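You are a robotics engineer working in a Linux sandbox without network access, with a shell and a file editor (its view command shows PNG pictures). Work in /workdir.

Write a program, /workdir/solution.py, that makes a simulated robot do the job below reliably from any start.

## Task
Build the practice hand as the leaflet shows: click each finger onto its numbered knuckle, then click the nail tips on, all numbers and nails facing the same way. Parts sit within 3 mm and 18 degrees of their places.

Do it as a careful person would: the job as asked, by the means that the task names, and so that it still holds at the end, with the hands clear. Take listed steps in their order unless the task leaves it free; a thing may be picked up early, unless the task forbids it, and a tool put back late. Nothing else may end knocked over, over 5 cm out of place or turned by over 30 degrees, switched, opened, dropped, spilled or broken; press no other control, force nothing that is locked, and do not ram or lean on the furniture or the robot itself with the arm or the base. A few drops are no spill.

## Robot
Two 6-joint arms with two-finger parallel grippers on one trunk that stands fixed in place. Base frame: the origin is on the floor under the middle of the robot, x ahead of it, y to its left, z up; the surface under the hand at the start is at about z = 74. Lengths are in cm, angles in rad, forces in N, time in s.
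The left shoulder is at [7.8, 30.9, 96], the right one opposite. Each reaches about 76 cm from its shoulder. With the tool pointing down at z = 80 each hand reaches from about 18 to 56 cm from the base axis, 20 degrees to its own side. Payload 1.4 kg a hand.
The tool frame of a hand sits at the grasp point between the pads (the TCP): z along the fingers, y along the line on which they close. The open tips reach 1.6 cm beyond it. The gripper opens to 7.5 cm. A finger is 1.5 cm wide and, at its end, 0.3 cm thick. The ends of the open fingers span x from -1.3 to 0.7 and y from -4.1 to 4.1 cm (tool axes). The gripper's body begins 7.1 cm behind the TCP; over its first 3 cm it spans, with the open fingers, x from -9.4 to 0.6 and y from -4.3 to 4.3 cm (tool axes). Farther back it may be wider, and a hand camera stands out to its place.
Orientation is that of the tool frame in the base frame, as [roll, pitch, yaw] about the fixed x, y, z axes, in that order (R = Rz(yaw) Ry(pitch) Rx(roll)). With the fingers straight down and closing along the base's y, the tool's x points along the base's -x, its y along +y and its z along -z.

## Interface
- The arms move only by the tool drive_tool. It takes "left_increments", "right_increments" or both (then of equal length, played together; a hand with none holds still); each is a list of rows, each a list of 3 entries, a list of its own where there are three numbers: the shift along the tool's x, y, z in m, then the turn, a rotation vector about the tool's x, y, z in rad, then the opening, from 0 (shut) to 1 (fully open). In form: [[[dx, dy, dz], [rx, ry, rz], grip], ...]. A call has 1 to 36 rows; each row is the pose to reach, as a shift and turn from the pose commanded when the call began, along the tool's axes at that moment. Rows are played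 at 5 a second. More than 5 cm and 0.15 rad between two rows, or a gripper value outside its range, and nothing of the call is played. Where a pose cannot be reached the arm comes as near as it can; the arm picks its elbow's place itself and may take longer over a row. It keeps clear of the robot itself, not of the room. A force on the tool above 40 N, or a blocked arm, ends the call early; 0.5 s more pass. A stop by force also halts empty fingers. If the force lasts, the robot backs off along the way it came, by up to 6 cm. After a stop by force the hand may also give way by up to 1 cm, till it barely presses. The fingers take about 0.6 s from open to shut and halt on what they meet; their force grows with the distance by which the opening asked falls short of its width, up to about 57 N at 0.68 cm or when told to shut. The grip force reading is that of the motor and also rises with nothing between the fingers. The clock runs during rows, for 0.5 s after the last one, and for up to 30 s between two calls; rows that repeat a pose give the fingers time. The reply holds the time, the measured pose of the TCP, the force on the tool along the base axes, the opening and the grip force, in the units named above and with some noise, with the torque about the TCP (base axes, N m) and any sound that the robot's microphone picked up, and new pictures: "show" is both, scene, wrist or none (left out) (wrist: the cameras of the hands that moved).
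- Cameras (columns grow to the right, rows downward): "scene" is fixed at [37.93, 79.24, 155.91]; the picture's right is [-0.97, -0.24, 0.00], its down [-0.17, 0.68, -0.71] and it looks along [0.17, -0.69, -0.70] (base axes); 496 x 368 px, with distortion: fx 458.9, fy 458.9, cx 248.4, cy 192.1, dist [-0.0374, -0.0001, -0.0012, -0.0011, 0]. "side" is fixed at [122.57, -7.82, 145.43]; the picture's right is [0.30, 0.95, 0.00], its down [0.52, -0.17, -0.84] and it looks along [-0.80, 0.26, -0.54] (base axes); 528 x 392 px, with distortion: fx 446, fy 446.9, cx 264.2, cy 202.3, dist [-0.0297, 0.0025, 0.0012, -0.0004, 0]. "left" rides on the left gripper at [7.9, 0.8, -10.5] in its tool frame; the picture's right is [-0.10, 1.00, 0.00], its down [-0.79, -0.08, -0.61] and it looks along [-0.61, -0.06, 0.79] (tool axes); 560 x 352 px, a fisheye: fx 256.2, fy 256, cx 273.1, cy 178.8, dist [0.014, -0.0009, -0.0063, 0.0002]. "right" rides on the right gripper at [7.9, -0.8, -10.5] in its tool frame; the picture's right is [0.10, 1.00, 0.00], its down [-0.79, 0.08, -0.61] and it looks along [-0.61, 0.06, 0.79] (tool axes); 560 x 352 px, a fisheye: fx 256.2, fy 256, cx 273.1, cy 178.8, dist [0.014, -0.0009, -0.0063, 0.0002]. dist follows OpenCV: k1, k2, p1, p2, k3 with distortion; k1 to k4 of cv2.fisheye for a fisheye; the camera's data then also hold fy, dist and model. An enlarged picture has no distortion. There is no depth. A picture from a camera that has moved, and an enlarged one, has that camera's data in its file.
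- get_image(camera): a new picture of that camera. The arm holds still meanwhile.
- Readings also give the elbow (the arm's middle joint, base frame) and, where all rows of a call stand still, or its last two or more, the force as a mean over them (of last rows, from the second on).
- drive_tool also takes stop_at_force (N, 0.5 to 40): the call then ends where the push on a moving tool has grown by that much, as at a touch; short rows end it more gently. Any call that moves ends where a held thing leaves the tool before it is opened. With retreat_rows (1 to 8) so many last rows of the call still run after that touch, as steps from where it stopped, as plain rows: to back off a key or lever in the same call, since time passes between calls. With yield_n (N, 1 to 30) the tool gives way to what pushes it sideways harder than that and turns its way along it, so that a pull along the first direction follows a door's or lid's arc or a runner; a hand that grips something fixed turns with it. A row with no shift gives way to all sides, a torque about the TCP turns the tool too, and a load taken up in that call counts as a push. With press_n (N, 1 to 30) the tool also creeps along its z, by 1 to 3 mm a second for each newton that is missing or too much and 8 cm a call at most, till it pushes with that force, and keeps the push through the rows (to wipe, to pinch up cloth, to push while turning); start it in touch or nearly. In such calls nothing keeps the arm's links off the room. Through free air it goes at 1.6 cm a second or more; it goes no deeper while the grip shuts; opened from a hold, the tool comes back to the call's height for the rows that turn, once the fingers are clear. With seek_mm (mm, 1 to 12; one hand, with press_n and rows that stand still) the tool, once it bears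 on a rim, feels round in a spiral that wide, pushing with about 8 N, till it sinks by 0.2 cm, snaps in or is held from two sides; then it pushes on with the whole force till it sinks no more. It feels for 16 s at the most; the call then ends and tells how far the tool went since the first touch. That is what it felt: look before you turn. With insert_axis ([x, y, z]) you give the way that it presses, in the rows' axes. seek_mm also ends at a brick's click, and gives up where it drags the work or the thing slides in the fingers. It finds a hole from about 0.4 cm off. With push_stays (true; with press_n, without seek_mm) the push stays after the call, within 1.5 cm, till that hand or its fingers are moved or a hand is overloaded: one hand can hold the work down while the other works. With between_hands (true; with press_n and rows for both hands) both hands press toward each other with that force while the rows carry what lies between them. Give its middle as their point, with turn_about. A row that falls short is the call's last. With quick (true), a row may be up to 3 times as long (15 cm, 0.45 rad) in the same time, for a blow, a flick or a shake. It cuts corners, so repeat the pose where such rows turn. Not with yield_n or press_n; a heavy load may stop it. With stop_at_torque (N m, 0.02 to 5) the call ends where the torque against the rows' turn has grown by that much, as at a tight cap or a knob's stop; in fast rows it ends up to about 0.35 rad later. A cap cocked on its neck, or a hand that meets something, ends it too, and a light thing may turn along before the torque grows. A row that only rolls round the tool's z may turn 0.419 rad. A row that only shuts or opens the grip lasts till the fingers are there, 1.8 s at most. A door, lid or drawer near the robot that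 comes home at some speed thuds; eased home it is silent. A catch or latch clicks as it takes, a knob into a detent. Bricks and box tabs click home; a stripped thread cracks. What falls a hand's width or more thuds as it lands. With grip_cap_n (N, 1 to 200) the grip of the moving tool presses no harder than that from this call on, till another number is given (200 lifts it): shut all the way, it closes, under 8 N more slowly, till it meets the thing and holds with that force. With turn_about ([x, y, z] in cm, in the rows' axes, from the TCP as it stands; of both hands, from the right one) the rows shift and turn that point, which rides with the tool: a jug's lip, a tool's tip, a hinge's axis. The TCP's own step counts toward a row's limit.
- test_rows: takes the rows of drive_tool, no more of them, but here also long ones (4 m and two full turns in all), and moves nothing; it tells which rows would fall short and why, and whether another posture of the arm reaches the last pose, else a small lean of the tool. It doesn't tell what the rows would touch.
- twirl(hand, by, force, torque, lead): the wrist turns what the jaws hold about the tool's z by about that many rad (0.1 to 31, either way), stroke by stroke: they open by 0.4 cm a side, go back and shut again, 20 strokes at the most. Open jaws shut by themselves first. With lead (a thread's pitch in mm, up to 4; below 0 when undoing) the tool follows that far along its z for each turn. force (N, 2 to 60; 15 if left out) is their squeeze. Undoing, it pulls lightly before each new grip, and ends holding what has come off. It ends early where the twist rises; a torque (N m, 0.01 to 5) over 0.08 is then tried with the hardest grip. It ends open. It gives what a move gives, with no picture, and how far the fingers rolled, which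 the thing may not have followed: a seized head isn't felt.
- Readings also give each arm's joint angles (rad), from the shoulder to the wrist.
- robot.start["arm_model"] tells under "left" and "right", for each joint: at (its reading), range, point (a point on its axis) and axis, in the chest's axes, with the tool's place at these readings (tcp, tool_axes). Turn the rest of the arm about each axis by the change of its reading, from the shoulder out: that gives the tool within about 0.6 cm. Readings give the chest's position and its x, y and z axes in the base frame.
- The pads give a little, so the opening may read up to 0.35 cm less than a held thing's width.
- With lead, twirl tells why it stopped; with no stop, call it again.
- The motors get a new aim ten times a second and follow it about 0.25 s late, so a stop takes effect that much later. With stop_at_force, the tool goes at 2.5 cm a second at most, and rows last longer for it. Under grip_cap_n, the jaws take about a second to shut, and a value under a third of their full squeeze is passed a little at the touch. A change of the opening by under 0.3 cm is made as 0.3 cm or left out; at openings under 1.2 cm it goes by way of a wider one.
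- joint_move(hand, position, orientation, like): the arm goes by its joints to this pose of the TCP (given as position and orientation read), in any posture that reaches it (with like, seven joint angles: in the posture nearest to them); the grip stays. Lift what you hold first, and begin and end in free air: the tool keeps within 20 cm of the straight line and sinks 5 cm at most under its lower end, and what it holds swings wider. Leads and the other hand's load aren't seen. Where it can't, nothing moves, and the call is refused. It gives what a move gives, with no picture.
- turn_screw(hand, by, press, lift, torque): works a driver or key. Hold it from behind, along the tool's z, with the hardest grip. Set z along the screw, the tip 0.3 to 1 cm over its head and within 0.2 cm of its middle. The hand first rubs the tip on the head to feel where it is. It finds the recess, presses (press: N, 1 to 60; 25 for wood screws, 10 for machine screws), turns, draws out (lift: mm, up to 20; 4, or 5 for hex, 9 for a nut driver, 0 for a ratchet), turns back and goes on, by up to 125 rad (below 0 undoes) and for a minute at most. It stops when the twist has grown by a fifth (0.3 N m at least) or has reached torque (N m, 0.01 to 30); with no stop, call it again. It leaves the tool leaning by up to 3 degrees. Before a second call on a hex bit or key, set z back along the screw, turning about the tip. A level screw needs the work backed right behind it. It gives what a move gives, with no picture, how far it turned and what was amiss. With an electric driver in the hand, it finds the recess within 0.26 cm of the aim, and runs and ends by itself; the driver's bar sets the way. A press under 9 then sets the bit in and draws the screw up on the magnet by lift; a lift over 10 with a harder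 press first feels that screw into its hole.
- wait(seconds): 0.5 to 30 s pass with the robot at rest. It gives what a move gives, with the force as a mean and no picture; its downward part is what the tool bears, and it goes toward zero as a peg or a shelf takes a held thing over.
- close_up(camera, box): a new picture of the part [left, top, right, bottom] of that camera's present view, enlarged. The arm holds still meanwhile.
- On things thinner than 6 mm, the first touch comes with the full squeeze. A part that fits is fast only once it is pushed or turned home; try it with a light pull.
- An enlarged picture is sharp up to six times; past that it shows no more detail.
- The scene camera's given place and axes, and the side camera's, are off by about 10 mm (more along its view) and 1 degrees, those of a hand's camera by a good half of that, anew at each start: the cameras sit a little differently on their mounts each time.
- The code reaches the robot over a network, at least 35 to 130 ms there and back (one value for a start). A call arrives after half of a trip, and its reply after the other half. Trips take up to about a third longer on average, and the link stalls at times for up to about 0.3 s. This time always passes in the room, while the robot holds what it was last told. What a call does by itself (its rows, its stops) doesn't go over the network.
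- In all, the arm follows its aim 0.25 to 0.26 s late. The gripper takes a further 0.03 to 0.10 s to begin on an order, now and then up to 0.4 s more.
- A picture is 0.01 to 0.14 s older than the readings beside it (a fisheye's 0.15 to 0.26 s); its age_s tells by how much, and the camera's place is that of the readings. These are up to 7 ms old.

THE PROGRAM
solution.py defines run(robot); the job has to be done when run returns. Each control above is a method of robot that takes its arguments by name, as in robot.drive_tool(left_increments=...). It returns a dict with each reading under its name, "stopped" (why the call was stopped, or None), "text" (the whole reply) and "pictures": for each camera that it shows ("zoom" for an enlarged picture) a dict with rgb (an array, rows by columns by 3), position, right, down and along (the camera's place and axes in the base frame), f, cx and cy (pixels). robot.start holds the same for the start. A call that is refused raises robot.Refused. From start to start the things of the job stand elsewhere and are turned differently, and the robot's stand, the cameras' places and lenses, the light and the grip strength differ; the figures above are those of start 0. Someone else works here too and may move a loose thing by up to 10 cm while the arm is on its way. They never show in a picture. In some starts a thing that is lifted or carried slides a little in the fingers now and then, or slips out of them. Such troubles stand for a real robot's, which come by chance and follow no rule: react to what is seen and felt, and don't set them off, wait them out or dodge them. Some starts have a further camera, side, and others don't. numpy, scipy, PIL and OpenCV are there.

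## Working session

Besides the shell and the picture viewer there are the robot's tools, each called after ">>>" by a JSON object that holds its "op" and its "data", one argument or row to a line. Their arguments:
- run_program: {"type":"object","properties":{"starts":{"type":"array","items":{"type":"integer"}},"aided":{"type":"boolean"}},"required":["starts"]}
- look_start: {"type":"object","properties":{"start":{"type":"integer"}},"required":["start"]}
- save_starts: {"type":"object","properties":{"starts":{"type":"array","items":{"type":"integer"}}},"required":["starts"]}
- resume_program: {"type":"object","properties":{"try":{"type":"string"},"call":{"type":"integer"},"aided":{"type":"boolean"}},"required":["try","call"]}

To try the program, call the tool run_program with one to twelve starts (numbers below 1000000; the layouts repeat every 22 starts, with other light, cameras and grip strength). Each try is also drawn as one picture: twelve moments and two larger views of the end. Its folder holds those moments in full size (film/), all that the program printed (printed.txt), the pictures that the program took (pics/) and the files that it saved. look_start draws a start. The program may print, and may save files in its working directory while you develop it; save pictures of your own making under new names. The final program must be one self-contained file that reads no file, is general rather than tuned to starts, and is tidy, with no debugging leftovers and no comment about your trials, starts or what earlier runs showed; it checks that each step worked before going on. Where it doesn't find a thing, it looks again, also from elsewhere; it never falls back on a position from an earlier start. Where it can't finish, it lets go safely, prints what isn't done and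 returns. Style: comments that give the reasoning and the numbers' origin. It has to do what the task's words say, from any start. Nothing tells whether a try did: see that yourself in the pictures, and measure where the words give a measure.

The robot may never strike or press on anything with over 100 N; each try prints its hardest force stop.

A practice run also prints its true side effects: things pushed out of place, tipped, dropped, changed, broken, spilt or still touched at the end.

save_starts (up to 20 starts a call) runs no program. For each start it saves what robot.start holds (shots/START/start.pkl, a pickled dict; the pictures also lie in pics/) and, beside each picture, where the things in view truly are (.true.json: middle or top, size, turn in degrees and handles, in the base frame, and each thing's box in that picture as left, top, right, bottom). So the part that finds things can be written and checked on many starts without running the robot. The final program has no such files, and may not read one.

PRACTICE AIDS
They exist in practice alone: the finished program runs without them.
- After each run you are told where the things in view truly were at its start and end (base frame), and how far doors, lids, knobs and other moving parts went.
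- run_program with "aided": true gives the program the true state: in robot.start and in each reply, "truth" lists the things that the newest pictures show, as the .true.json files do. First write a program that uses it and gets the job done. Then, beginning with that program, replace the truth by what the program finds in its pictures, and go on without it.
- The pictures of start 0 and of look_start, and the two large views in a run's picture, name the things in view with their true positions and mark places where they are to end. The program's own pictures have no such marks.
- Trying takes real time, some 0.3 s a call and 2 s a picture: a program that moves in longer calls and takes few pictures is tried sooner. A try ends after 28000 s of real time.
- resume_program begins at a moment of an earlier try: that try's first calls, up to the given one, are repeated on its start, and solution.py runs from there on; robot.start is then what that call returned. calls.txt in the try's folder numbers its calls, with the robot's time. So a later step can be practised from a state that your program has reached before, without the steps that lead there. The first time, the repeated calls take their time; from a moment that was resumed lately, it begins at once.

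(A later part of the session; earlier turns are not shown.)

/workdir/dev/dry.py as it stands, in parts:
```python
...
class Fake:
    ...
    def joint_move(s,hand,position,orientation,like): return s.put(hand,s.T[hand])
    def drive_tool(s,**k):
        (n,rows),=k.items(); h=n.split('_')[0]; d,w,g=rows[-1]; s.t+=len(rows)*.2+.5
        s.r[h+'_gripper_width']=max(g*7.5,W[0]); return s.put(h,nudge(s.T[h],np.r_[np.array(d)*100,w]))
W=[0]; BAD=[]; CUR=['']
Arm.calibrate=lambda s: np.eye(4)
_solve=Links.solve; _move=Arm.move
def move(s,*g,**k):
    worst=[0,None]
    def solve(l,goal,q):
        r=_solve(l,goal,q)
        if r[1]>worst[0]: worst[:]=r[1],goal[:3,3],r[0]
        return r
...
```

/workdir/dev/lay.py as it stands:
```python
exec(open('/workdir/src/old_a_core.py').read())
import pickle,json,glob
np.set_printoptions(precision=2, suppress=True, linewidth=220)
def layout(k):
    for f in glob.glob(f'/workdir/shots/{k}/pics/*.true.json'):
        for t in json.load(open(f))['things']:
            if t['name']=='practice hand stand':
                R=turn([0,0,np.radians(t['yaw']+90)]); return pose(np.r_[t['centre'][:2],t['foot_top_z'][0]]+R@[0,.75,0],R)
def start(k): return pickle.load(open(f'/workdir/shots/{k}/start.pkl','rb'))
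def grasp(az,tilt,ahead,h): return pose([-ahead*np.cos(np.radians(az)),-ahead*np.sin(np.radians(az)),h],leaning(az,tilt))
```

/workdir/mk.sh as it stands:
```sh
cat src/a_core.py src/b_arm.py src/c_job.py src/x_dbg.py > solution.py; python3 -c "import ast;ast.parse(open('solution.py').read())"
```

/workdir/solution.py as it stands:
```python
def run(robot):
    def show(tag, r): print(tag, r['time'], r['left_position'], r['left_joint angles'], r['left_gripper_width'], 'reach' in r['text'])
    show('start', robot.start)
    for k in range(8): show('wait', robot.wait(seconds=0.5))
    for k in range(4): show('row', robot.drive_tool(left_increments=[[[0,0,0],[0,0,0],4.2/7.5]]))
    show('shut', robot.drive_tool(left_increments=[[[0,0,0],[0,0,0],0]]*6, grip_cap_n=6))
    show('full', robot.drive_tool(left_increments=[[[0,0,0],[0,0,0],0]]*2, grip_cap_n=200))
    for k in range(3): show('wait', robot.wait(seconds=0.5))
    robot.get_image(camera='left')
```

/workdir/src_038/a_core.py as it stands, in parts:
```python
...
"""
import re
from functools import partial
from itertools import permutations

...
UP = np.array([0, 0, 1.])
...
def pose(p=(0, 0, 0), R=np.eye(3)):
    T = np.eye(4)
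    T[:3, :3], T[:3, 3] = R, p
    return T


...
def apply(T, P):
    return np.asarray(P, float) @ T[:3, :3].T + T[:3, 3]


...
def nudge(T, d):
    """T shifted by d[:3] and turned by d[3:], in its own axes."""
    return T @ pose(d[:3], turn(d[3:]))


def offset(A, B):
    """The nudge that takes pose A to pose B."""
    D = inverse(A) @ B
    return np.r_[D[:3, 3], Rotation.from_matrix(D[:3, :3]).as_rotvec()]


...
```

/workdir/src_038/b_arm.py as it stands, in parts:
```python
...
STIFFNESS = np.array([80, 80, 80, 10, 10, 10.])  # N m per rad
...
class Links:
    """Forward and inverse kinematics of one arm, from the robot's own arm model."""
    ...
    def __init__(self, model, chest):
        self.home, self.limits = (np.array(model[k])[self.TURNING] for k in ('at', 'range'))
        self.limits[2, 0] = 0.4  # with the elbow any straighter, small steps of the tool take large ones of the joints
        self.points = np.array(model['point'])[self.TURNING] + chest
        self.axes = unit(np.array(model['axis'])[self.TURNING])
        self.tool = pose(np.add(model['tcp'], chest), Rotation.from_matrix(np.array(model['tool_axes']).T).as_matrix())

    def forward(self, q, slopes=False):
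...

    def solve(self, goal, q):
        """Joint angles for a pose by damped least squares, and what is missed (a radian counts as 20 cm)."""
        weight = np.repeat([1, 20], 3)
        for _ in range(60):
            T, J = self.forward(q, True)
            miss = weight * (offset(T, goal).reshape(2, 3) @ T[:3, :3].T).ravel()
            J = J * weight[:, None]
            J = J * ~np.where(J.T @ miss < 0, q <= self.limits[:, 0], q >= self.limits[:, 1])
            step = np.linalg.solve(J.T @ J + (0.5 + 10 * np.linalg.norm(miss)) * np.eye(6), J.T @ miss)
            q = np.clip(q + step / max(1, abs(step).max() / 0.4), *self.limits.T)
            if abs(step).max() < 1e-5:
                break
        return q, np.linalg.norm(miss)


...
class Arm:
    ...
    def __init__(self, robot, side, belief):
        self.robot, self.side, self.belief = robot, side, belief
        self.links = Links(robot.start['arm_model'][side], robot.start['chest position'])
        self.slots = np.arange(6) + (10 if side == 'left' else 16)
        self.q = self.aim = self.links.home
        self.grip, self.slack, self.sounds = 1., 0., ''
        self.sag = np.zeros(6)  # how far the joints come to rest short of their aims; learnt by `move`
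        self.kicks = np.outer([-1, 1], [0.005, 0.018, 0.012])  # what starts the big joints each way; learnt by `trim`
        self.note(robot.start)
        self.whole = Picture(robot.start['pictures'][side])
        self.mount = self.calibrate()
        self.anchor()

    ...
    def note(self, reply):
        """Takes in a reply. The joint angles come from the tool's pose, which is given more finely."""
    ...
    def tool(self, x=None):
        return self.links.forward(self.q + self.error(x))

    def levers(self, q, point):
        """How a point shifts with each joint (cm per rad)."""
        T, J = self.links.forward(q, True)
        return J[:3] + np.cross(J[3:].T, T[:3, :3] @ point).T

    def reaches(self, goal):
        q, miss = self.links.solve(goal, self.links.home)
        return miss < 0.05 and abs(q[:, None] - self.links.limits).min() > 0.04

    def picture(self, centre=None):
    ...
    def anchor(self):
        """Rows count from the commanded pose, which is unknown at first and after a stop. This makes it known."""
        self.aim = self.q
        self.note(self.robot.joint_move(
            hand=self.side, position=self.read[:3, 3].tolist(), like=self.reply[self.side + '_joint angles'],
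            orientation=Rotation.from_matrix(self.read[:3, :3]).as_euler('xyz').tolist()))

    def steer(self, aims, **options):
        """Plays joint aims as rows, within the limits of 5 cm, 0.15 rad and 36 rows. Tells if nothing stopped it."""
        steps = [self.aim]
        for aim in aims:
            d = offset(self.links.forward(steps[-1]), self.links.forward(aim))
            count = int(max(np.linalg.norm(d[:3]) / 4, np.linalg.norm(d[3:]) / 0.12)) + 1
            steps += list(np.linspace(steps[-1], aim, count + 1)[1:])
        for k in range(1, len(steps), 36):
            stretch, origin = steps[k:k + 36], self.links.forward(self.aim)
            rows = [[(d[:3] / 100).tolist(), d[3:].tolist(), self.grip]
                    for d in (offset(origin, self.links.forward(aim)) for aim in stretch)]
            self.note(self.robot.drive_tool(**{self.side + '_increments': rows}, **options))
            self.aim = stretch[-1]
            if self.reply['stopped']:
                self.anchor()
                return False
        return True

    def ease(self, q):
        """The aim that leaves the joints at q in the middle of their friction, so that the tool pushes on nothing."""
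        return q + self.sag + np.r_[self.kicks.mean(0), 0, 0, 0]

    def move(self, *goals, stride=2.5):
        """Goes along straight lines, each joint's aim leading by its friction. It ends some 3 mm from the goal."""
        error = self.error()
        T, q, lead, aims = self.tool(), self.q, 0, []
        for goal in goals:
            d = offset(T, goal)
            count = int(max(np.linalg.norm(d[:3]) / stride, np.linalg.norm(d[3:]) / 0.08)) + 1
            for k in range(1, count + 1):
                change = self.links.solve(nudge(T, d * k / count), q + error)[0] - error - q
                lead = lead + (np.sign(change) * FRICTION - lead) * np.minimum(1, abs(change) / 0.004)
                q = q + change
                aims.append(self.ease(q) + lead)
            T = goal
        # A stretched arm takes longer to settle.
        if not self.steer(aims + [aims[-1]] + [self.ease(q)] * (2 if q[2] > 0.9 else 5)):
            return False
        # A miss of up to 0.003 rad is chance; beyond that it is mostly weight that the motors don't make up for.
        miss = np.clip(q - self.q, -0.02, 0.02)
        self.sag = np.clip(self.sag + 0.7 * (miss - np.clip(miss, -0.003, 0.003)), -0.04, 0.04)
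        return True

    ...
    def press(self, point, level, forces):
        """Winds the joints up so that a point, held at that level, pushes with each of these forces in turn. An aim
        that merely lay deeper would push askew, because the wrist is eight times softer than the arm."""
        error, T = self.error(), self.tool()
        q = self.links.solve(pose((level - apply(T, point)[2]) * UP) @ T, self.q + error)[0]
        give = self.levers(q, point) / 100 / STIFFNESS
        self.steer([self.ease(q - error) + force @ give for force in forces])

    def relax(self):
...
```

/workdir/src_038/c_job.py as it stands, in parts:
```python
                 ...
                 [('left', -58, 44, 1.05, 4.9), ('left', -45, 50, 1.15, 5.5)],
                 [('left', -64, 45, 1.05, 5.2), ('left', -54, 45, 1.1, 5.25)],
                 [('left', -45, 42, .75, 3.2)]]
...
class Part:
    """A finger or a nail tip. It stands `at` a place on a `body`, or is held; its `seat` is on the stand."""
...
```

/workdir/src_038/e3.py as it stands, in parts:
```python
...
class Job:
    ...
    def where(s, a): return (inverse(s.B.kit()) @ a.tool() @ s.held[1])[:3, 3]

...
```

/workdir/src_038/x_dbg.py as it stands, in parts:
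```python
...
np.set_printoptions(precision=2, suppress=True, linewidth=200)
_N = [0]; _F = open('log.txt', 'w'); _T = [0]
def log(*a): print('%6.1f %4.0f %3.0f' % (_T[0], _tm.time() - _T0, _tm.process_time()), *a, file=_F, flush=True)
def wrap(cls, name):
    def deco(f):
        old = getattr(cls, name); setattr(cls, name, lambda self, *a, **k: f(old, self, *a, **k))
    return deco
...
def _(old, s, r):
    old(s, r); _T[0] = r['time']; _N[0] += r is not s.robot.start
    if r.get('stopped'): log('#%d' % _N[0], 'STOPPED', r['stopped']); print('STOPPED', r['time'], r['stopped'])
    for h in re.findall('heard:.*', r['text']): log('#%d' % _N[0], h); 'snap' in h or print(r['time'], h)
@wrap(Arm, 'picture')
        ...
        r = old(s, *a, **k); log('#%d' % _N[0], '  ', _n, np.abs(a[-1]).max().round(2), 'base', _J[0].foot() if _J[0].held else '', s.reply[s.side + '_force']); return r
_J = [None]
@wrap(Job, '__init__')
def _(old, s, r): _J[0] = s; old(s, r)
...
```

```bash
cd /workdir && cp final_039.py solution.py && cat dev/opt.py; echo ------; cat dev/clear2.py
```

```text
import sys,io
_in=sys.stdin.read(); sys.stdin=io.StringIO('')
exec(open('/workdir/dev/clear2.py').read())
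for l in _in.splitlines():
    a=l.split(); st,i,side=a[0][0],int(a[0][1]),a[1]; gmin=float(a[2]); far0=float(a[3])
    O=obst(st,i); dst=KNUCKLES[i]+[0,0,LENGTHS[i]*(st=='n')]; top=LENGTHS[i] if st=='f' else 1.6; w=2*(FINGER_RADII[i][0] if st=='f' else .82)
    P=grip_pts(w-.1)[::3]; P1=grip_pts(w+.3)[::3]
    for az in map(int,a[4:]):
        best=[]
        for tilt in (36,39,42,45,48,51,54):
            for h in (np.arange(top-1.5,top+.3,.1) if st=='f' else np.arange(1.7,2.35,.05)):
                tips=apply(grasp(0,tilt,0,h),P); far=tips[tips[:,2]<top][:,0].max(); ahead=round((far-far0)*20)/20
                G=grasp(az,tilt,ahead,h)
                if grip_len(tilt,ahead,h,top)<gmin or tips[:,2].min()<.2: continue
                best.append((round(min(clearance(apply(pose(dst)@G,Q),O) for Q in(P,P1)),2),-abs(tilt-45),tilt,ahead,h))
        show(st,i,side,az,*max(best)[2:])
------
__name__='x'
exec(open('/workdir/dev/lay.py').read()); exec(open('/workdir/dev/clear.py').read())
LY=[layout(k) for k in range(22)]; order=np.argsort([T[1,3] for T in LY])
s=start(0); K={h:Links(s['arm_model'][h],s['chest position']) for h in('left','right')}
def margin(h,T,F=0):
    k=K[h]; q,e=k.solve(T,k.home)
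    if e>.05: return -1
    if F: q=q+k.forward(q,True)[1][2]*-F/100/[80,80,80,10,10,10]
    return min((q-k.limits[:,0]).min(),(k.limits[:,1]-q).min(),q[2]-.4)
def show(st,i,side,az,tilt,ahead,h):
    O=obst(st,i); dst=KNUCKLES[i]+[0,0,LENGTHS[i]*(st=='n')]; top=LENGTHS[i] if st=='f' else 1.6; src=np.r_[(FINGER_PEGS if st=='f' else NAIL_PEGS)[i],1.4]
    G=grasp(az,tilt,ahead,h); w=2*(FINGER_RADII[i][0] if st=='f' else .82); up=1.5 if st=='f' else 1.1
    c0=clearance(apply(pose(dst)@G,grip_pts(w-.1)),O); c1=clearance(apply(pose(dst)@G,grip_pts(w+.3)),O)
    P=grip_pts(w-.1); c2=min(clearance(apply(pose(dst+[-x,0,up])@G,P),O) for x in(0,.4,.8,1.2))
    tips=apply(G,grip_pts(w)); u=np.array([np.cos(np.radians(az)),np.sin(np.radians(az)),0]); lo=tips[tips[:,2]<top]
    c=''
    for k in order:
        a=margin(side,LY[k]@pose(src)@G); b=min(margin(side,LY[k]@pose(dst+[0,0,5])@G),margin(side,LY[k]@pose(dst)@G)); f=margin(side,LY[k]@pose(dst)@G,30)
        el=min(K[side].solve(LY[k]@pose(P_)@G,K[side].home)[0][2] for P_ in(src,dst))
        c+='p' if a<=.04 else 's' if b<=.04 else 'f' if f<0 else 'e' if el<.85 else '#'
    print(f'{st}{i} {side:5s} az{az:4d} t{tilt} a{ahead:.2f} h{h:.2f}  shut {c0:5.2f} open {c1:5.2f} path {c2:5.2f} grip {grip_len(tilt,ahead,h,top):.2f} low {tips[:,2].min():.2f} far {(lo@u).max():.2f} ',c)
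import sys
for l in sys.stdin:
    if l.strip(): a=l.split(); show(a[0][0],int(a[0][1]),a[1],int(a[2]),int(a[3]),float(a[4]),float(a[5]))
```

```bash
cd /workdir && cat dev/clear.py; cat > dev/far.py <<'E'
exec(open('/workdir/dev/lay.py').read())
for f in ('a_core','b_arm','c_job'): exec(open(f'/workdir/src/{f}.py').read())
S=start(0); l=Links(S['arm_model']['left'],S['chest position']); l.limits[3]=(-2,2); l.limits[2,0]=.1
K=layout(5); p=Part(3,False); print(l.points,l.tool[:3,3])
print('tilt',list(range(25,76,5)))
for az in (-64,-58,-54,-50,-46,-42,-38):
    out=[]
    for tilt in range(25,76,5):
        G=grasp(az,tilt,1.1,5.25); T=K@pose(np.add((-3.5,19,0),p.at))
        q,m=l.solve(T@G,l.home); out.append('%.2f/%.2f'%(q[2],q[3]) if m<.05 else '    -    ')
    print(az,' '.join(out))
E
python3 dev/far.py; printf 'f3 left -64 45 1.05 5.2\nf3 left -54 45 1.1 5.25\nf2 left -45 50 1.15 5.5\nf2 left -58 44 1.05 4.9\n' | python3 dev/clear2.py
```

```text
exec(open('/workdir/src/old_a_core.py').read())
import pickle,sys
def jaws(opening):
    rings = [(-3.6, -5.14, 0.24, 1.79), (-1.15, -2.93, 0.1, 0.77), (0.2, -1.7, 0.01, 0.53),(1.71, -0.55, 0.01, 0.3)]
    y = opening / 2
    return [Solid([[(back, s * (y + inner), z), (0.7, s * (y + inner), z), (0.7, s * (y + outer), z),
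                    (back, s * (y + 0.6 * outer + 0.1), z)] for z, back, inner, outer in rings], boxy=True, skip=[0]) for s in (-1, 1)]
np.set_printoptions(precision=2, suppress=True, linewidth=220)
# point samples of the gripper surface (tool frame)
def grip_pts(w):
    P=[]
    for s in jaws(w):
        V=s.corners[1:-1]
        for a,b in zip(V[:-1],V[1:]):
            for t in np.linspace(0,1,max(2,int(abs(a[0,2]-b[0,2])/.1))):
                r=a*(1-t)+b*t
                for k in range(4): P+= [r[k]*(1-u)+r[(k+1)%4]*u for u in np.linspace(0,1,16 if k%2 else 5)]
    return np.array(P)
def obst(stage,i):
    # list of (x,y,[(r,z)...]) obstacles when part (stage,i) goes on
    O=[]; order=[0,1,4,2,3]; done=order[:order.index(i)]
    for k in range(5):
        x,y,z=KNUCKLES[k]; prof=[(KNUCKLE_RADII[k],z)]
        has_f= stage=='n' or k in done
        if k==i:
            if stage=='n': prof+=[(FINGER_RADII[k][2],z+.57*LENGTHS[k]),(.85,z+.85*LENGTHS[k]),(.81,z+LENGTHS[k])]
            O.append((x,y,prof,True)); continue
        if has_f:
            L=LENGTHS[k]; prof+=[(FINGER_RADII[k][2],z+.57*L),(.88,z+.8*L),(.84,z+L)]
            if stage=='n' and k in done: prof+=[(.82,z+L+1.6),(.72,z+L+2.33)]; O+=[(x-.6,y+dy,[(.25,z+L+(3.7 if dy==0 else 3.2))],False) for dy in(-.45,0,.45)]
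            else: prof+=[(.36,z+L+.8)]
        else: prof+=[(.425,z+1.2)]
        O.append((x,y,prof,False))
    return O
def clearance(P,O,dz=0):
    best=9
    for x,y,prof,own in O:
        if own: continue
        d=np.hypot(P[:,0]-x,P[:,1]-y)
        for r,z in prof:
            a,b=d-r,P[:,2]-z; c=np.where((a<0)&(b<0),np.maximum(a,b),np.hypot(np.maximum(a,0),np.maximum(b,0))); best=min(best,c.min())
    return best
def grip_len(tilt,ahead,h,top):
    t=np.radians(tilt); zs=np.linspace(0,top,200); up=zs-h
    x=-ahead*np.cos(t)-up*np.sin(t); z=ahead*np.sin(t)-up*np.cos(t)
    ok=(x<.7)&(z<1.6)&(x>np.interp(z,[-3.6,-1.15,.2,1.5,1.6],[-5.14,-2.93,-1.7,-.45,-.35]))&(z>-1.2)
    return ok.sum()*top/200
if __name__=='__main__':
  for stage in 'fn':
    for i in [0,1,4,2,3]:
        O=obst(stage,i); base=KNUCKLES[i]+[0,0,LENGTHS[i]*(stage=='n')]; top=LENGTHS[i] if stage=='f' else 1.6
        w=2*(FINGER_RADII[i][0] if stage=='f' else .82)+.3; P0=grip_pts(w)
        print(stage,i,'  cells: clearance/ahead/h  for grip length >=',1.5 if stage=='f' else .8)
        for az in(60,45,30,15,0,-15,-30,-45,-60,-75):
            row=''
            for tilt in(25,35,45,55):
                R=leaning(az,tilt); P=P0@R.T; best=(-9,0,0); u=np.array([np.cos(np.radians(az)),np.sin(np.radians(az)),0])
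                for ahead in np.arange(0,1.3,.1):
                    hs=[h for h in np.arange(top+1.6,1.5,-.1) if min(grip_len(tilt,ahead+e,h,top) for e in(-.1,.1))>=(1.5 if stage=='f' else .8)]
                    if not hs: continue
                    c=min(clearance(P+base-ahead*u+[0,0,hs[0]],O),1.5)
                    if c>best[0]: best=(c,ahead,hs[0])
                row+=' | %5.2f %3.1f %3.1f'%best
            print('az %4d'%az,row)
[[  6.    30.    91.92]
 [  7.81  30.86  96.01]
 [ 10.27  32.04 122.27]
 [ 32.95  42.86 124.48]
 [ 36.55  44.58 117.1 ]
 [ 32.97  42.94 113.55]] [ 28.55  43.14 100.46]
tilt [25, 30, 35, 40, 45, 50, 55, 60, 65, 70, 75]
-64 0.42/1.51     -         -         -         -         -         -         -         -         -         -    
-58 0.63/1.36 0.58/1.40 0.51/1.46 0.36/1.56     -         -         -         -         -         -         -    
-54 0.72/1.28 0.71/1.29 0.69/1.32 0.65/1.36 0.59/1.41 0.49/1.49 0.24/1.66     -         -         -         -    
-50 0.80/1.21 0.81/1.20 0.82/1.21 0.81/1.22 0.79/1.24 0.76/1.28 0.71/1.33 0.63/1.41 0.48/1.55     -         -    
-46 0.87/1.14 0.90/1.12 0.92/1.11 0.93/1.10 0.94/1.10 0.94/1.11 0.92/1.13 0.89/1.17 0.85/1.23 0.76/1.32 0.60/1.50
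-42 0.93/1.08 0.98/1.05 1.01/1.02 1.04/0.99 1.06/0.97 1.08/0.96 1.09/0.95 1.09/0.95 1.07/0.97 1.05/1.00 1.00/1.07
-38 0.99/1.02 1.05/0.97 1.09/0.93 1.14/0.89 1.17/0.85 1.20/0.81 1.22/0.78 1.24/0.75 1.26/0.72 1.27/0.70 1.27/0.67
f3 left  az -64 t45 a1.05 h5.20  shut  0.50 open  0.51 path  0.54 grip 1.51 low 3.50 far 0.55  #####################p
f3 left  az -54 t45 a1.10 h5.25  shut  0.37 open  0.36 path  0.41 grip 1.43 low 3.55 far 0.50  #####################e
f2 left  az -45 t50 a1.15 h5.50  shut  0.32 open  0.29 path  1.13 grip 1.62 low 3.86 far 0.51  ######################
f2 left  az -58 t44 a1.05 h4.90  shut  0.45 open  0.45 path  0.94 grip 2.31 low 3.18 far 0.53  #####################p
```

```bash
cd /workdir && printf 'f3 left 1.4 0.5 -52 -50 -48 -46\nf3 left 1.25 0.5 -50 -48 -46\nf3 left 1.4 0.42 -50 -48 -46\n' | python3 dev/opt.py
```

```text
f3 left  az -52 t36 a1.00 h5.30  shut  0.33 open  0.33 path  0.40 grip 1.46 low 3.51 far 0.48  #####################e
f3 left  az -50 t36 a1.00 h5.30  shut  0.30 open  0.30 path  0.36 grip 1.46 low 3.51 far 0.48  #####################e
f3 left  az -48 t36 a1.00 h5.30  shut  0.26 open  0.25 path  0.32 grip 1.46 low 3.51 far 0.48  ######################
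f3 left  az -46 t36 a1.00 h5.30  shut  0.21 open  0.20 path  0.29 grip 1.46 low 3.51 far 0.48  ######################
f3 left  az -50 t36 a1.00 h5.30  shut  0.30 open  0.30 path  0.36 grip 1.46 low 3.51 far 0.48  #####################e
f3 left  az -48 t51 a1.20 h5.30  shut  0.28 open  0.25 path  0.32 grip 1.26 low 3.68 far 0.48  #####################e
f3 left  az -46 t51 a1.20 h5.30  shut  0.25 open  0.20 path  0.29 grip 1.26 low 3.68 far 0.48  ######################
f3 left  az -50 t36 a1.05 h5.30  shut  0.27 open  0.26 path  0.41 grip 1.43 low 3.51 far 0.43  #####################e
f3 left  az -48 t36 a1.05 h5.30  shut  0.23 open  0.22 path  0.37 grip 1.43 low 3.51 far 0.43  ######################
f3 left  az -46 t36 a1.05 h5.30  shut  0.21 open  0.18 path  0.33 grip 1.43 low 3.51 far 0.43  ######################
```

```bash
cd /workdir && sed -i 's/^Arm.calibrate=lambda s: np.eye(4)/Arm.calibrate=lambda s: np.eye(4); Fake.Refused=KeyError/' dev/dry.py && python3 dev/dry.py 0 > /tmp/dry_before.txt 2>&1; python3 - <<'E'
def sub(f,a,b):
    s=open(f).read(); assert s.count(a)==1,(f,a,s.count(a)); open(f,'w').write(s.replace(a,b))
sub('src/a_core.py',"import re\n","import re\nfrom contextlib import suppress\n")
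B='src/b_arm.py'
sub(B,'''        self.limits[2, 0] = 0.4  # with the elbow any straighter, small steps of the tool take large ones of the joints
''','')
sub(B,'''    def solve(self, goal, q):
        """Joint angles for a pose by damped''','''    def solve(self, goal, q, low=-np.inf, high=np.inf):
        """Joint angles for a pose by damped''')
sub(B,"np.where(J.T @ miss < 0, q <= self.limits[:, 0], q >= self.limits[:, 1])","np.where(J.T @ miss < 0, q <= low, q >= high)")
sub(B,"abs(step).max() / 0.4), *self.limits.T)","abs(step).max() / 0.4), low, high)")
sub(B,'''        self.slots = np.arange(6) + (10 if side == 'left' else 16)
''','''        self.room = self.links.limits + (0.05, -0.05)  # paths end short of the joints' limits, as the aims lead them
        self.room[2, 0] = 0.45  # with the elbow any straighter, small steps of the tool take large ones of the joints
        self.slots = np.arange(6) + (10 if side == 'left' else 16)
''')
sub(B,'''    def reaches(self, goal):
        q, miss = self.links.solve(goal, self.links.home)
        return miss < 0.05 and abs(q[:, None] - self.links.limits).min() > 0.04
''','''    def solve(self, goal, q):
        """The readings, sought from q, at which the tool truly has a pose or comes nearest to it, and the miss."""
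        error = self.error()
        angles, miss = self.links.solve(goal, q + error, *(self.room.T + error))
        return angles - error, miss

    def reaches(self, goal):
        """Tells if the arm gets there with its elbow still bent enough for fine steps."""
        q, miss = self.solve(goal, self.links.home)
        return miss < 0.05 and q[2] > 0.6
''')
sub(B,'''        self.note(self.robot.joint_move(
            hand=self.side, position=self.read[:3, 3].tolist(), like=self.reply[self.side + '_joint angles'],
            orientation=Rotation.from_matrix(self.read[:3, :3]).as_euler('xyz').tolist()))
''','''        with suppress(self.robot.Refused):  # may be refused at a joint's limit; a stop leaves the command near enough
            self.note(self.robot.joint_move(
                hand=self.side, position=self.read[:3, 3].tolist(), like=self.reply[self.side + '_joint angles'],
                orientation=Rotation.from_matrix(self.read[:3, :3]).as_euler('xyz').tolist()))
''')
sub(B,'''        for aim in aims:
            d = offset(self.links.forward(steps[-1])''','''        for aim in np.clip(aims, *self.links.limits.T):
            d = offset(self.links.forward(steps[-1])''')
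sub(B,'''            if self.reply['stopped']:
''','''            if self.reply['stopped'] or 'out of reach' in self.reply['text']:  # a row that falls short ends a call too
''')
sub(B,'''        error = self.error()
        T, q, lead, aims = self.tool(), self.q, 0, []
''','''        T, q, lead, aims = self.tool(), self.q, 0, []
''')
sub(B,"change = self.links.solve(nudge(T, d * k / count), q + error)[0] - error - q","change = self.solve(nudge(T, d * k / count), q)[0] - q")
sub(B,'''        # A miss of up to 0.003 rad is chance;''','''        if abs(q - self.q).max() > 0.15:  # ten times the friction: the arm is held back, or has lost track of its aim
            self.anchor()
            return False
        # A miss of up to 0.003 rad is chance;''')
sub(B,'''        error, T = self.error(), self.tool()
        q = self.links.solve(pose((level - apply(T, point)[2]) * UP) @ T, self.q + error)[0]
        give = self.levers(q, point) / 100 / STIFFNESS
        self.steer([self.ease(q - error) + force @ give for force in forces])
''','''        T = self.tool()
        q = self.solve(pose((level - apply(T, point)[2]) * UP) @ T, self.q)[0]
        give = self.levers(q + self.error(), point) / 100 / STIFFNESS
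        self.steer([self.ease(q) + force @ give for force in forces])
''')
sub('src/c_job.py',"('left', -54, 45, 1.1, 5.25)","('left', -50, 40, 1.05, 5.3)")
X='src/x_dbg.py'
sub(X,"    for h in re.findall('heard:.*', r['text'])","    for h in re.findall('.*out of reach.*', r['text']): log('#%d' % _N[0], 'REACH FAIL', h); print(r['time'], h)\n    _Z.append(s.read[2, 3])\n    for h in re.findall('heard:.*', r['text'])")
sub(X,"_N = [0]; ","_Z = []; _N = [0]; ")
sub(X,"_J = [None]\n","""@wrap(Arm, 'shut')
def _(old, s):
    z = s.read[2, 3]; old(s); log('   shut dz', np.array(_Z[-2:]) - z, 'q', s.q)
@wrap(Arm, 'anchor')
def _(old, s):
    old(s); _T[0] > 3 and log('ANCHOR FAIL', s.q)
_J = [None]
""")
s=open('dev/dry.py').read()
s=s.replace("def solve(l,goal,q):\n        r=_solve(l,goal,q)","def solve(l,goal,q,*a):\n        r=_solve(l,goal,q,*a)").replace("(n,rows),=k.items();","(n,rows),*_=k.items();")
open('dev/dry.py','w').write(s)
E
awk 'length>120' src/a_core.py src/b_arm.py src/c_job.py; tail -3 /tmp/dry_before.txt; printf 'f3 left -50 40 1.05 5.3\n' | python3 dev/clear2.py; python3 dev/dry.py 0 2>&1 | cut -c1-170
```

```text
19 0.0 [47.03 14.05] l-45 l-58 l-64 r14 r60 l-60 l-62 l-66 279s
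20 0.0 [51.2  17.45] l-45 l-58 l-64 r14 r60 l-60 l-62 l-66 280s
21 0.0 [47.19 12.15] l-45 l-58 l-64 r14 r60 l-60 l-62 l-66 278s
f3 left  az -50 t40 a1.05 h5.30  shut  0.32 open  0.30 path  0.36 grip 1.40 low 3.54 far 0.47  #####################e
0 0.0 [51.89  6.85] l-45 l-58 l-64 r14 r60 l-60 l-62 l-66 277s
      right miss 0.6 at [ 31.38 -23.79 103.  ] q [0.2  0.11 1.52 1.49 1.56 0.2 ]
      left miss 0.5 at [ 28.53  43.14 103.  ] q [-0.44  0.1   1.54  1.49  1.59 -0.44]
1 0.0 [52.7  17.35] l-45 l-58 l-64 r14 l-68 l-60 l-62 l-66 281s
     green nail tip right miss 0.6 at [ 25.47  -9.64 103.  ] q [0.7  0.15 1.48 1.49 1.56 0.7 ]
     green nail tip left miss 0.3 at [ 25.14  47.47 103.  ] q [-0.63  0.07  1.56  1.49  1.58 -0.63]
2 0.0 [51.13 11.35] l-45 l-58 l-64 r14 r60 l-60 l-62 l-66 278s
     green nail tip right miss 0.9 at [ 30.59 -13.06 103.  ] q [0.52 0.22 1.4  1.49 1.56 0.52]
     green nail tip left miss 0.5 at [ 27.18  45.05 103.  ] q [-0.52  0.09  1.55  1.49  1.59 -0.52]
3 0.0 [51.99 14.95] l-45 l-58 l-64 r14 r60 l-60 l-62 l-66 278s
     green nail tip right miss 0.7 at [ 29.79 -15.   103.  ] q [0.49 0.16 1.46 1.49 1.56 0.48]
     green nail tip left miss 0.4 at [ 26.31  46.77 103.  ] q [-0.59  0.09  1.54  1.49  1.59 -0.59]
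4 0.0 [51.33 17.65] l-45 l-58 l-64 r14 r60 l-60 l-62 l-66 278s
     green nail tip right miss 0.4 at [ 27.3  -44.83 103.  ] q [-0.51  0.09  1.55  1.49  1.59 -0.51]
     green nail tip left miss 0.5 at [ 25.02  47.67 103.  ] q [-0.64  0.08  1.56  1.49  1.59 -0.64]
5 0.0 [56.14 28.05] l-45 l-45 l-50 l3 l-60 l-60 l-62 l-60 268s
     green nail tip right miss 1.0 at [ 26.55  -5.94 103.  ] q [0.76 0.26 1.35 1.49 1.56 0.76]
     green nail tip left miss 0.4 at [ 21.52  50.71 103.  ] q [-0.8   0.05  1.58  1.49  1.58 -0.8 ]
6 0.0 [51.43  7.75] l-45 l-58 l-64 r14 r60 l-60 l-62 l-66 277s
     green nail tip right miss 0.6 at [ 31.72 -23.4  103.  ] q [0.21 0.13 1.5  1.49 1.56 0.21]
     green nail tip left miss 0.6 at [ 28.12  43.33 103.  ] q [-0.46  0.09  1.55  1.49  1.59 -0.46]
7 0.0 [51.67 22.75] l-45 l-58 l-64 l3 l-68 l-60 l-62 l-66 266s
     green nail tip right miss 1.1 at [ 26.91  -5.27 103.  ] q [0.77 0.28 1.32 1.49 1.57 0.77]
     green nail tip left miss 0.4 at [ 23.28  49.45 103.  ] q [-0.72  0.07  1.57  1.49  1.59 -0.72]
8 0.0 [51.97  3.45] l-45 l-58 l-64 r14 r60 l-60 l-62 l-66 279s
     green nail tip right miss 0.5 at [ 28.78 -17.18 103.  ] q [0.45 0.1  1.53 1.49 1.58 0.44]
     green nail tip left miss 0.6 at [ 29.29  41.47 103.  ] q [-0.39  0.1   1.54  1.49  1.58 -0.38]
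9 0.0 [51.97  9.55] l-45 l-58 l-64 r14 r60 l-60 l-62 l-66 278s
     green nail tip right miss 0.9 at [ 29.27 -15.22 103.  ] q [0.49 0.15 1.48 1.49 1.56 0.48]
     green nail tip left miss 0.4 at [ 27.94  44.28 103.  ] q [-0.49  0.09  1.53  1.49  1.59 -0.49]
10 0.0 [51.36 19.55] l-45 l-58 l-64 r14 l-68 l-60 l-62 l-66 276s
     green nail tip right miss 0.6 at [ 27.7  -43.98 103.  ] q [-0.48  0.09  1.55  1.49  1.58 -0.48]
     green nail tip left miss 0.6 at [ 29.42  16.08 103.  ] q [0.47 0.14 1.49 1.49 1.58 0.46]
11 0.0 [52.01 17.15] l-45 l-58 l-64 r14 l-68 l-60 l-62 l-66 280s
     green nail tip right miss 0.7 at [ 25.91  -8.92 103.  ] q [0.72 0.17 1.45 1.49 1.57 0.71]
     green nail tip left miss 0.3 at [ 25.49  47.57 103.  ] q [-0.63  0.08  1.55  1.49  1.58 -0.63]
12 0.0 [47.29  8.95] l-45 l-58 l-64 r14 r60 l-60 l-62 l-66 278s
     green nail tip right miss 0.9 at [ 30.28 -13.8  103.  ] q [0.51 0.2  1.42 1.49 1.56 0.51]
     green nail tip left miss 0.4 at [ 28.19  43.79 103.  ] q [-0.47  0.1   1.54  1.49  1.59 -0.47]
13 0.0 [51.69 17.95] l-45 l-58 l-64 r14 l-68 l-60 l-62 l-66 280s
     green nail tip right miss 0.6 at [ 25.73  -9.56 103.  ] q [0.71 0.15 1.47 1.49 1.58 0.7 ]
     green nail tip left miss 0.4 at [ 25.08  47.71 103.  ] q [-0.64  0.08  1.56  1.49  1.58 -0.63]
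14 0.0 [47.03 11.85] l-45 l-58 l-64 r14 r60 l-60 l-62 l-66 275s
     green nail tip right miss 0.9 at [ 29.  -15.9 103. ] q [0.47 0.13 1.51 1.49 1.56 0.47]
     green nail tip left miss 0.8 at [ 30.16  14.53 103.  ] q [0.5  0.18 1.44 1.49 1.57 0.49]
15 0.0 [46.41 11.95] l-45 l-58 l-64 r14 r60 l-60 l-62 l-66 277s
     green nail tip right miss 0.8 at [ 28.65 -16.99 103.  ] q [0.45 0.1  1.54 1.49 1.58 0.45]
     green nail tip left miss 0.5 at [ 27.28  45.33 103.  ] q [-0.53  0.1   1.54  1.49  1.58 -0.53]
16 0.0 [51.79 19.95] l-45 l-58 l-64 l3 l-68 l-60 l-62 l-66 265s
     green nail tip right miss 0.5 at [ 25.63  -9.26 103.  ] q [0.71 0.16 1.47 1.49 1.56 0.7 ]
     green nail tip left miss 0.4 at [ 24.24  48.34 103.  ] q [-0.68  0.07  1.57  1.49  1.58 -0.67]
17 0.0 [51.3   4.25] l-45 l-58 l-64 r14 r60 l-60 l-62 l-66 276s
     green nail tip right miss 0.6 at [ 28.48 -17.03 103.  ] q [0.44 0.1  1.54 1.49 1.56 0.44]
     green nail tip left miss 0.6 at [ 29.04  41.78 103.  ] q [-0.4   0.1   1.54  1.49  1.58 -0.39]
18 0.0 [51.9  12.75] l-45 l-58 l-64 r14 r60 l-60 l-62 l-66 279s
     green nail tip right miss 0.8 at [ 30.57 -13.78 103.  ] q [0.51 0.21 1.41 1.49 1.58 0.51]
     green nail tip left miss 0.5 at [ 26.93  45.81 103.  ] q [-0.55  0.09  1.54  1.49  1.59 -0.54]
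19 0.0 [47.03 14.05] l-45 l-58 l-64 r14 r60 l-60 l-62 l-66 278s
     green nail tip right miss 0.9 at [ 30.42 -13.55 103.  ] q [0.51 0.21 1.41 1.49 1.56 0.51]
     green nail tip left miss 0.4 at [ 26.27  46.11 103.  ] q [-0.57  0.08  1.55  1.49  1.59 -0.56]
20 0.0 [51.2  17.45] l-45 l-58 l-64 r14 r60 l-60 l-62 l-66 281s
     green nail tip right miss 0.8 at [ 26.02  -8.7  103.  ] q [0.72 0.18 1.44 1.49 1.57 0.72]
     green nail tip left miss 0.3 at [ 25.15  47.63 103.  ] q [-0.63  0.07  1.55  1.49  1.58 -0.63]
21 0.0 [47.19 12.15] l-45 l-58 l-64 r14 r60 l-60 l-62 l-66 277s
     green nail tip right miss 0.7 at [ 29.37 -15.56 103.  ] q [0.47 0.14 1.48 1.49 1.56 0.47]
     green nail tip left miss 0.5 at [ 27.17  45.44 103.  ] q [-0.54  0.09  1.54  1.49  1.59 -0.53]
```

```bash
cd /workdir && python3 dev/dry.py 0 2>&1 | grep -v miss | sed 's/ [0-9]*s$//' > /tmp/after.txt; grep -v miss /tmp/dry_before.txt | sed 's/ [0-9]*s$//' | diff - /tmp/after.txt; grep miss /tmp/dry_before.txt | cut -c1-150
```

```text
6c6
< 5 0.0 [56.14 28.05] l-45 l-45 l-54 l3 l-60 l-60 l-62 l-60
---
> 5 0.0 [56.14 28.05] l-45 l-45 l-50 l3 l-60 l-60 l-62 l-60
12c12
< 11 0.0 [52.01 17.15] l-45 l-58 l-64 r14 r60 l-60 l-62 l-66
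---
> 11 0.0 [52.01 17.15] l-45 l-58 l-64 r14 l-68 l-60 l-62 l-66
14c14
< 13 0.0 [51.69 17.95] l-45 l-58 l-64 r14 r60 l-60 l-62 l-66
---
> 13 0.0 [51.69 17.95] l-45 l-58 l-64 r14 l-68 l-60 l-62 l-66
17c17
< 16 0.0 [51.79 19.95] l-45 l-58 l-64 r14 l-68 l-60 l-62 l-66
---
> 16 0.0 [51.79 19.95] l-45 l-58 l-64 l3 l-68 l-60 l-62 l-66
     green nail tip right miss 0.4 at [ 26.55  -5.94 103.  ] q [0.76 0.29 1.3  1.54 1.56 0.76]
     ring finger left miss 0.2 at [50.61 55.27 85.5 ] q [-0.68  1.23  0.47  1.54  0.79 -1.71]
     ring finger left miss 0.2 at [50.61 55.27 85.5 ] q [-0.68  1.23  0.47  1.54  0.79 -1.71]
     ring finger left miss 0.6 at [50.61 55.27 87.65] q [-0.68  1.17  0.51  1.54  0.79 -1.7 ]
     green nail tip right miss 0.5 at [ 26.91  -5.27 103.  ] q [0.78 0.31 1.27 1.54 1.58 0.77]
     blue nail tip right miss 0.6 at [ 47.28  13.01 103.  ] q [0.9  0.95 0.4  1.04 2.03 0.46]
```

```bash
cd /workdir && printf 'n0 right 14 48 .9 1.9\nn0 left 3 48 .9 1.9\nn1 right 60 51 1.05 1.9\nn1 left -68 35 .3 2.1\nn1 left -60 35 .3 2.1\n' | python3 dev/clear2.py; for d in runs/03[578]_start*; do k=$(( ${d##*start} % 22 )); echo -n "L$k:"; grep -A40 "PICK blue" $d/log.txt | grep -m1 "closed" | awk '{printf "%s", $6}'; grep "ON blue" $d/log.txt | awk '{printf "/%s ", $NF}'; done; sh mk.sh; python3 -c "print([5+22*k for k in range(15,27)])"
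```

```text
n0 right az  14 t48 a0.90 h1.90  shut  0.84 open  0.67 path  0.99 grip 1.09 low 0.24 far 0.74  ###################ess
n0 left  az   3 t48 a0.90 h1.90  shut  0.79 open  0.59 path  0.94 grip 1.09 low 0.24 far 0.74  pppe#p################
n1 right az  60 t51 a1.05 h1.90  shut  0.40 open  0.40 path  0.89 grip 0.94 low 0.28 far 0.63  ##############s##essss
n1 left  az -68 t35 a0.30 h2.10  shut  0.34 open  0.38 path  0.75 grip 1.14 low 0.30 far 1.15  s####################s
n1 left  az -60 t35 a0.30 h2.10  shut  0.23 open  0.23 path  0.65 grip 1.14 low 0.30 far 1.15  ######################
L16:left/23 L19:right/12 L20:right/11 L21:right/12 L0:right/16 L1:left/12 L2:right/12 L3:right/14 L4:left/11 L6:right/16 L7:left/16 L8:right/13 L10:left/14 L21:right/14 L12:right/11 L21:right/12 L19:right/13 L19:right/13 L5:left/10 L19:right/17 L12:right/11 L6:right/18 L0:right/13 L3:right/12 L5:left/11 L6:right/14 L7:left/12 L8:right/11 L10:left/13 L11:right/16 L13:right/19 L16:left/10 L17:right/12 L20:right/16 L0:right/11 L1:left/12 [335, 357, 379, 401, 423, 445, 467, 489, 511, 533, 555, 577]
```

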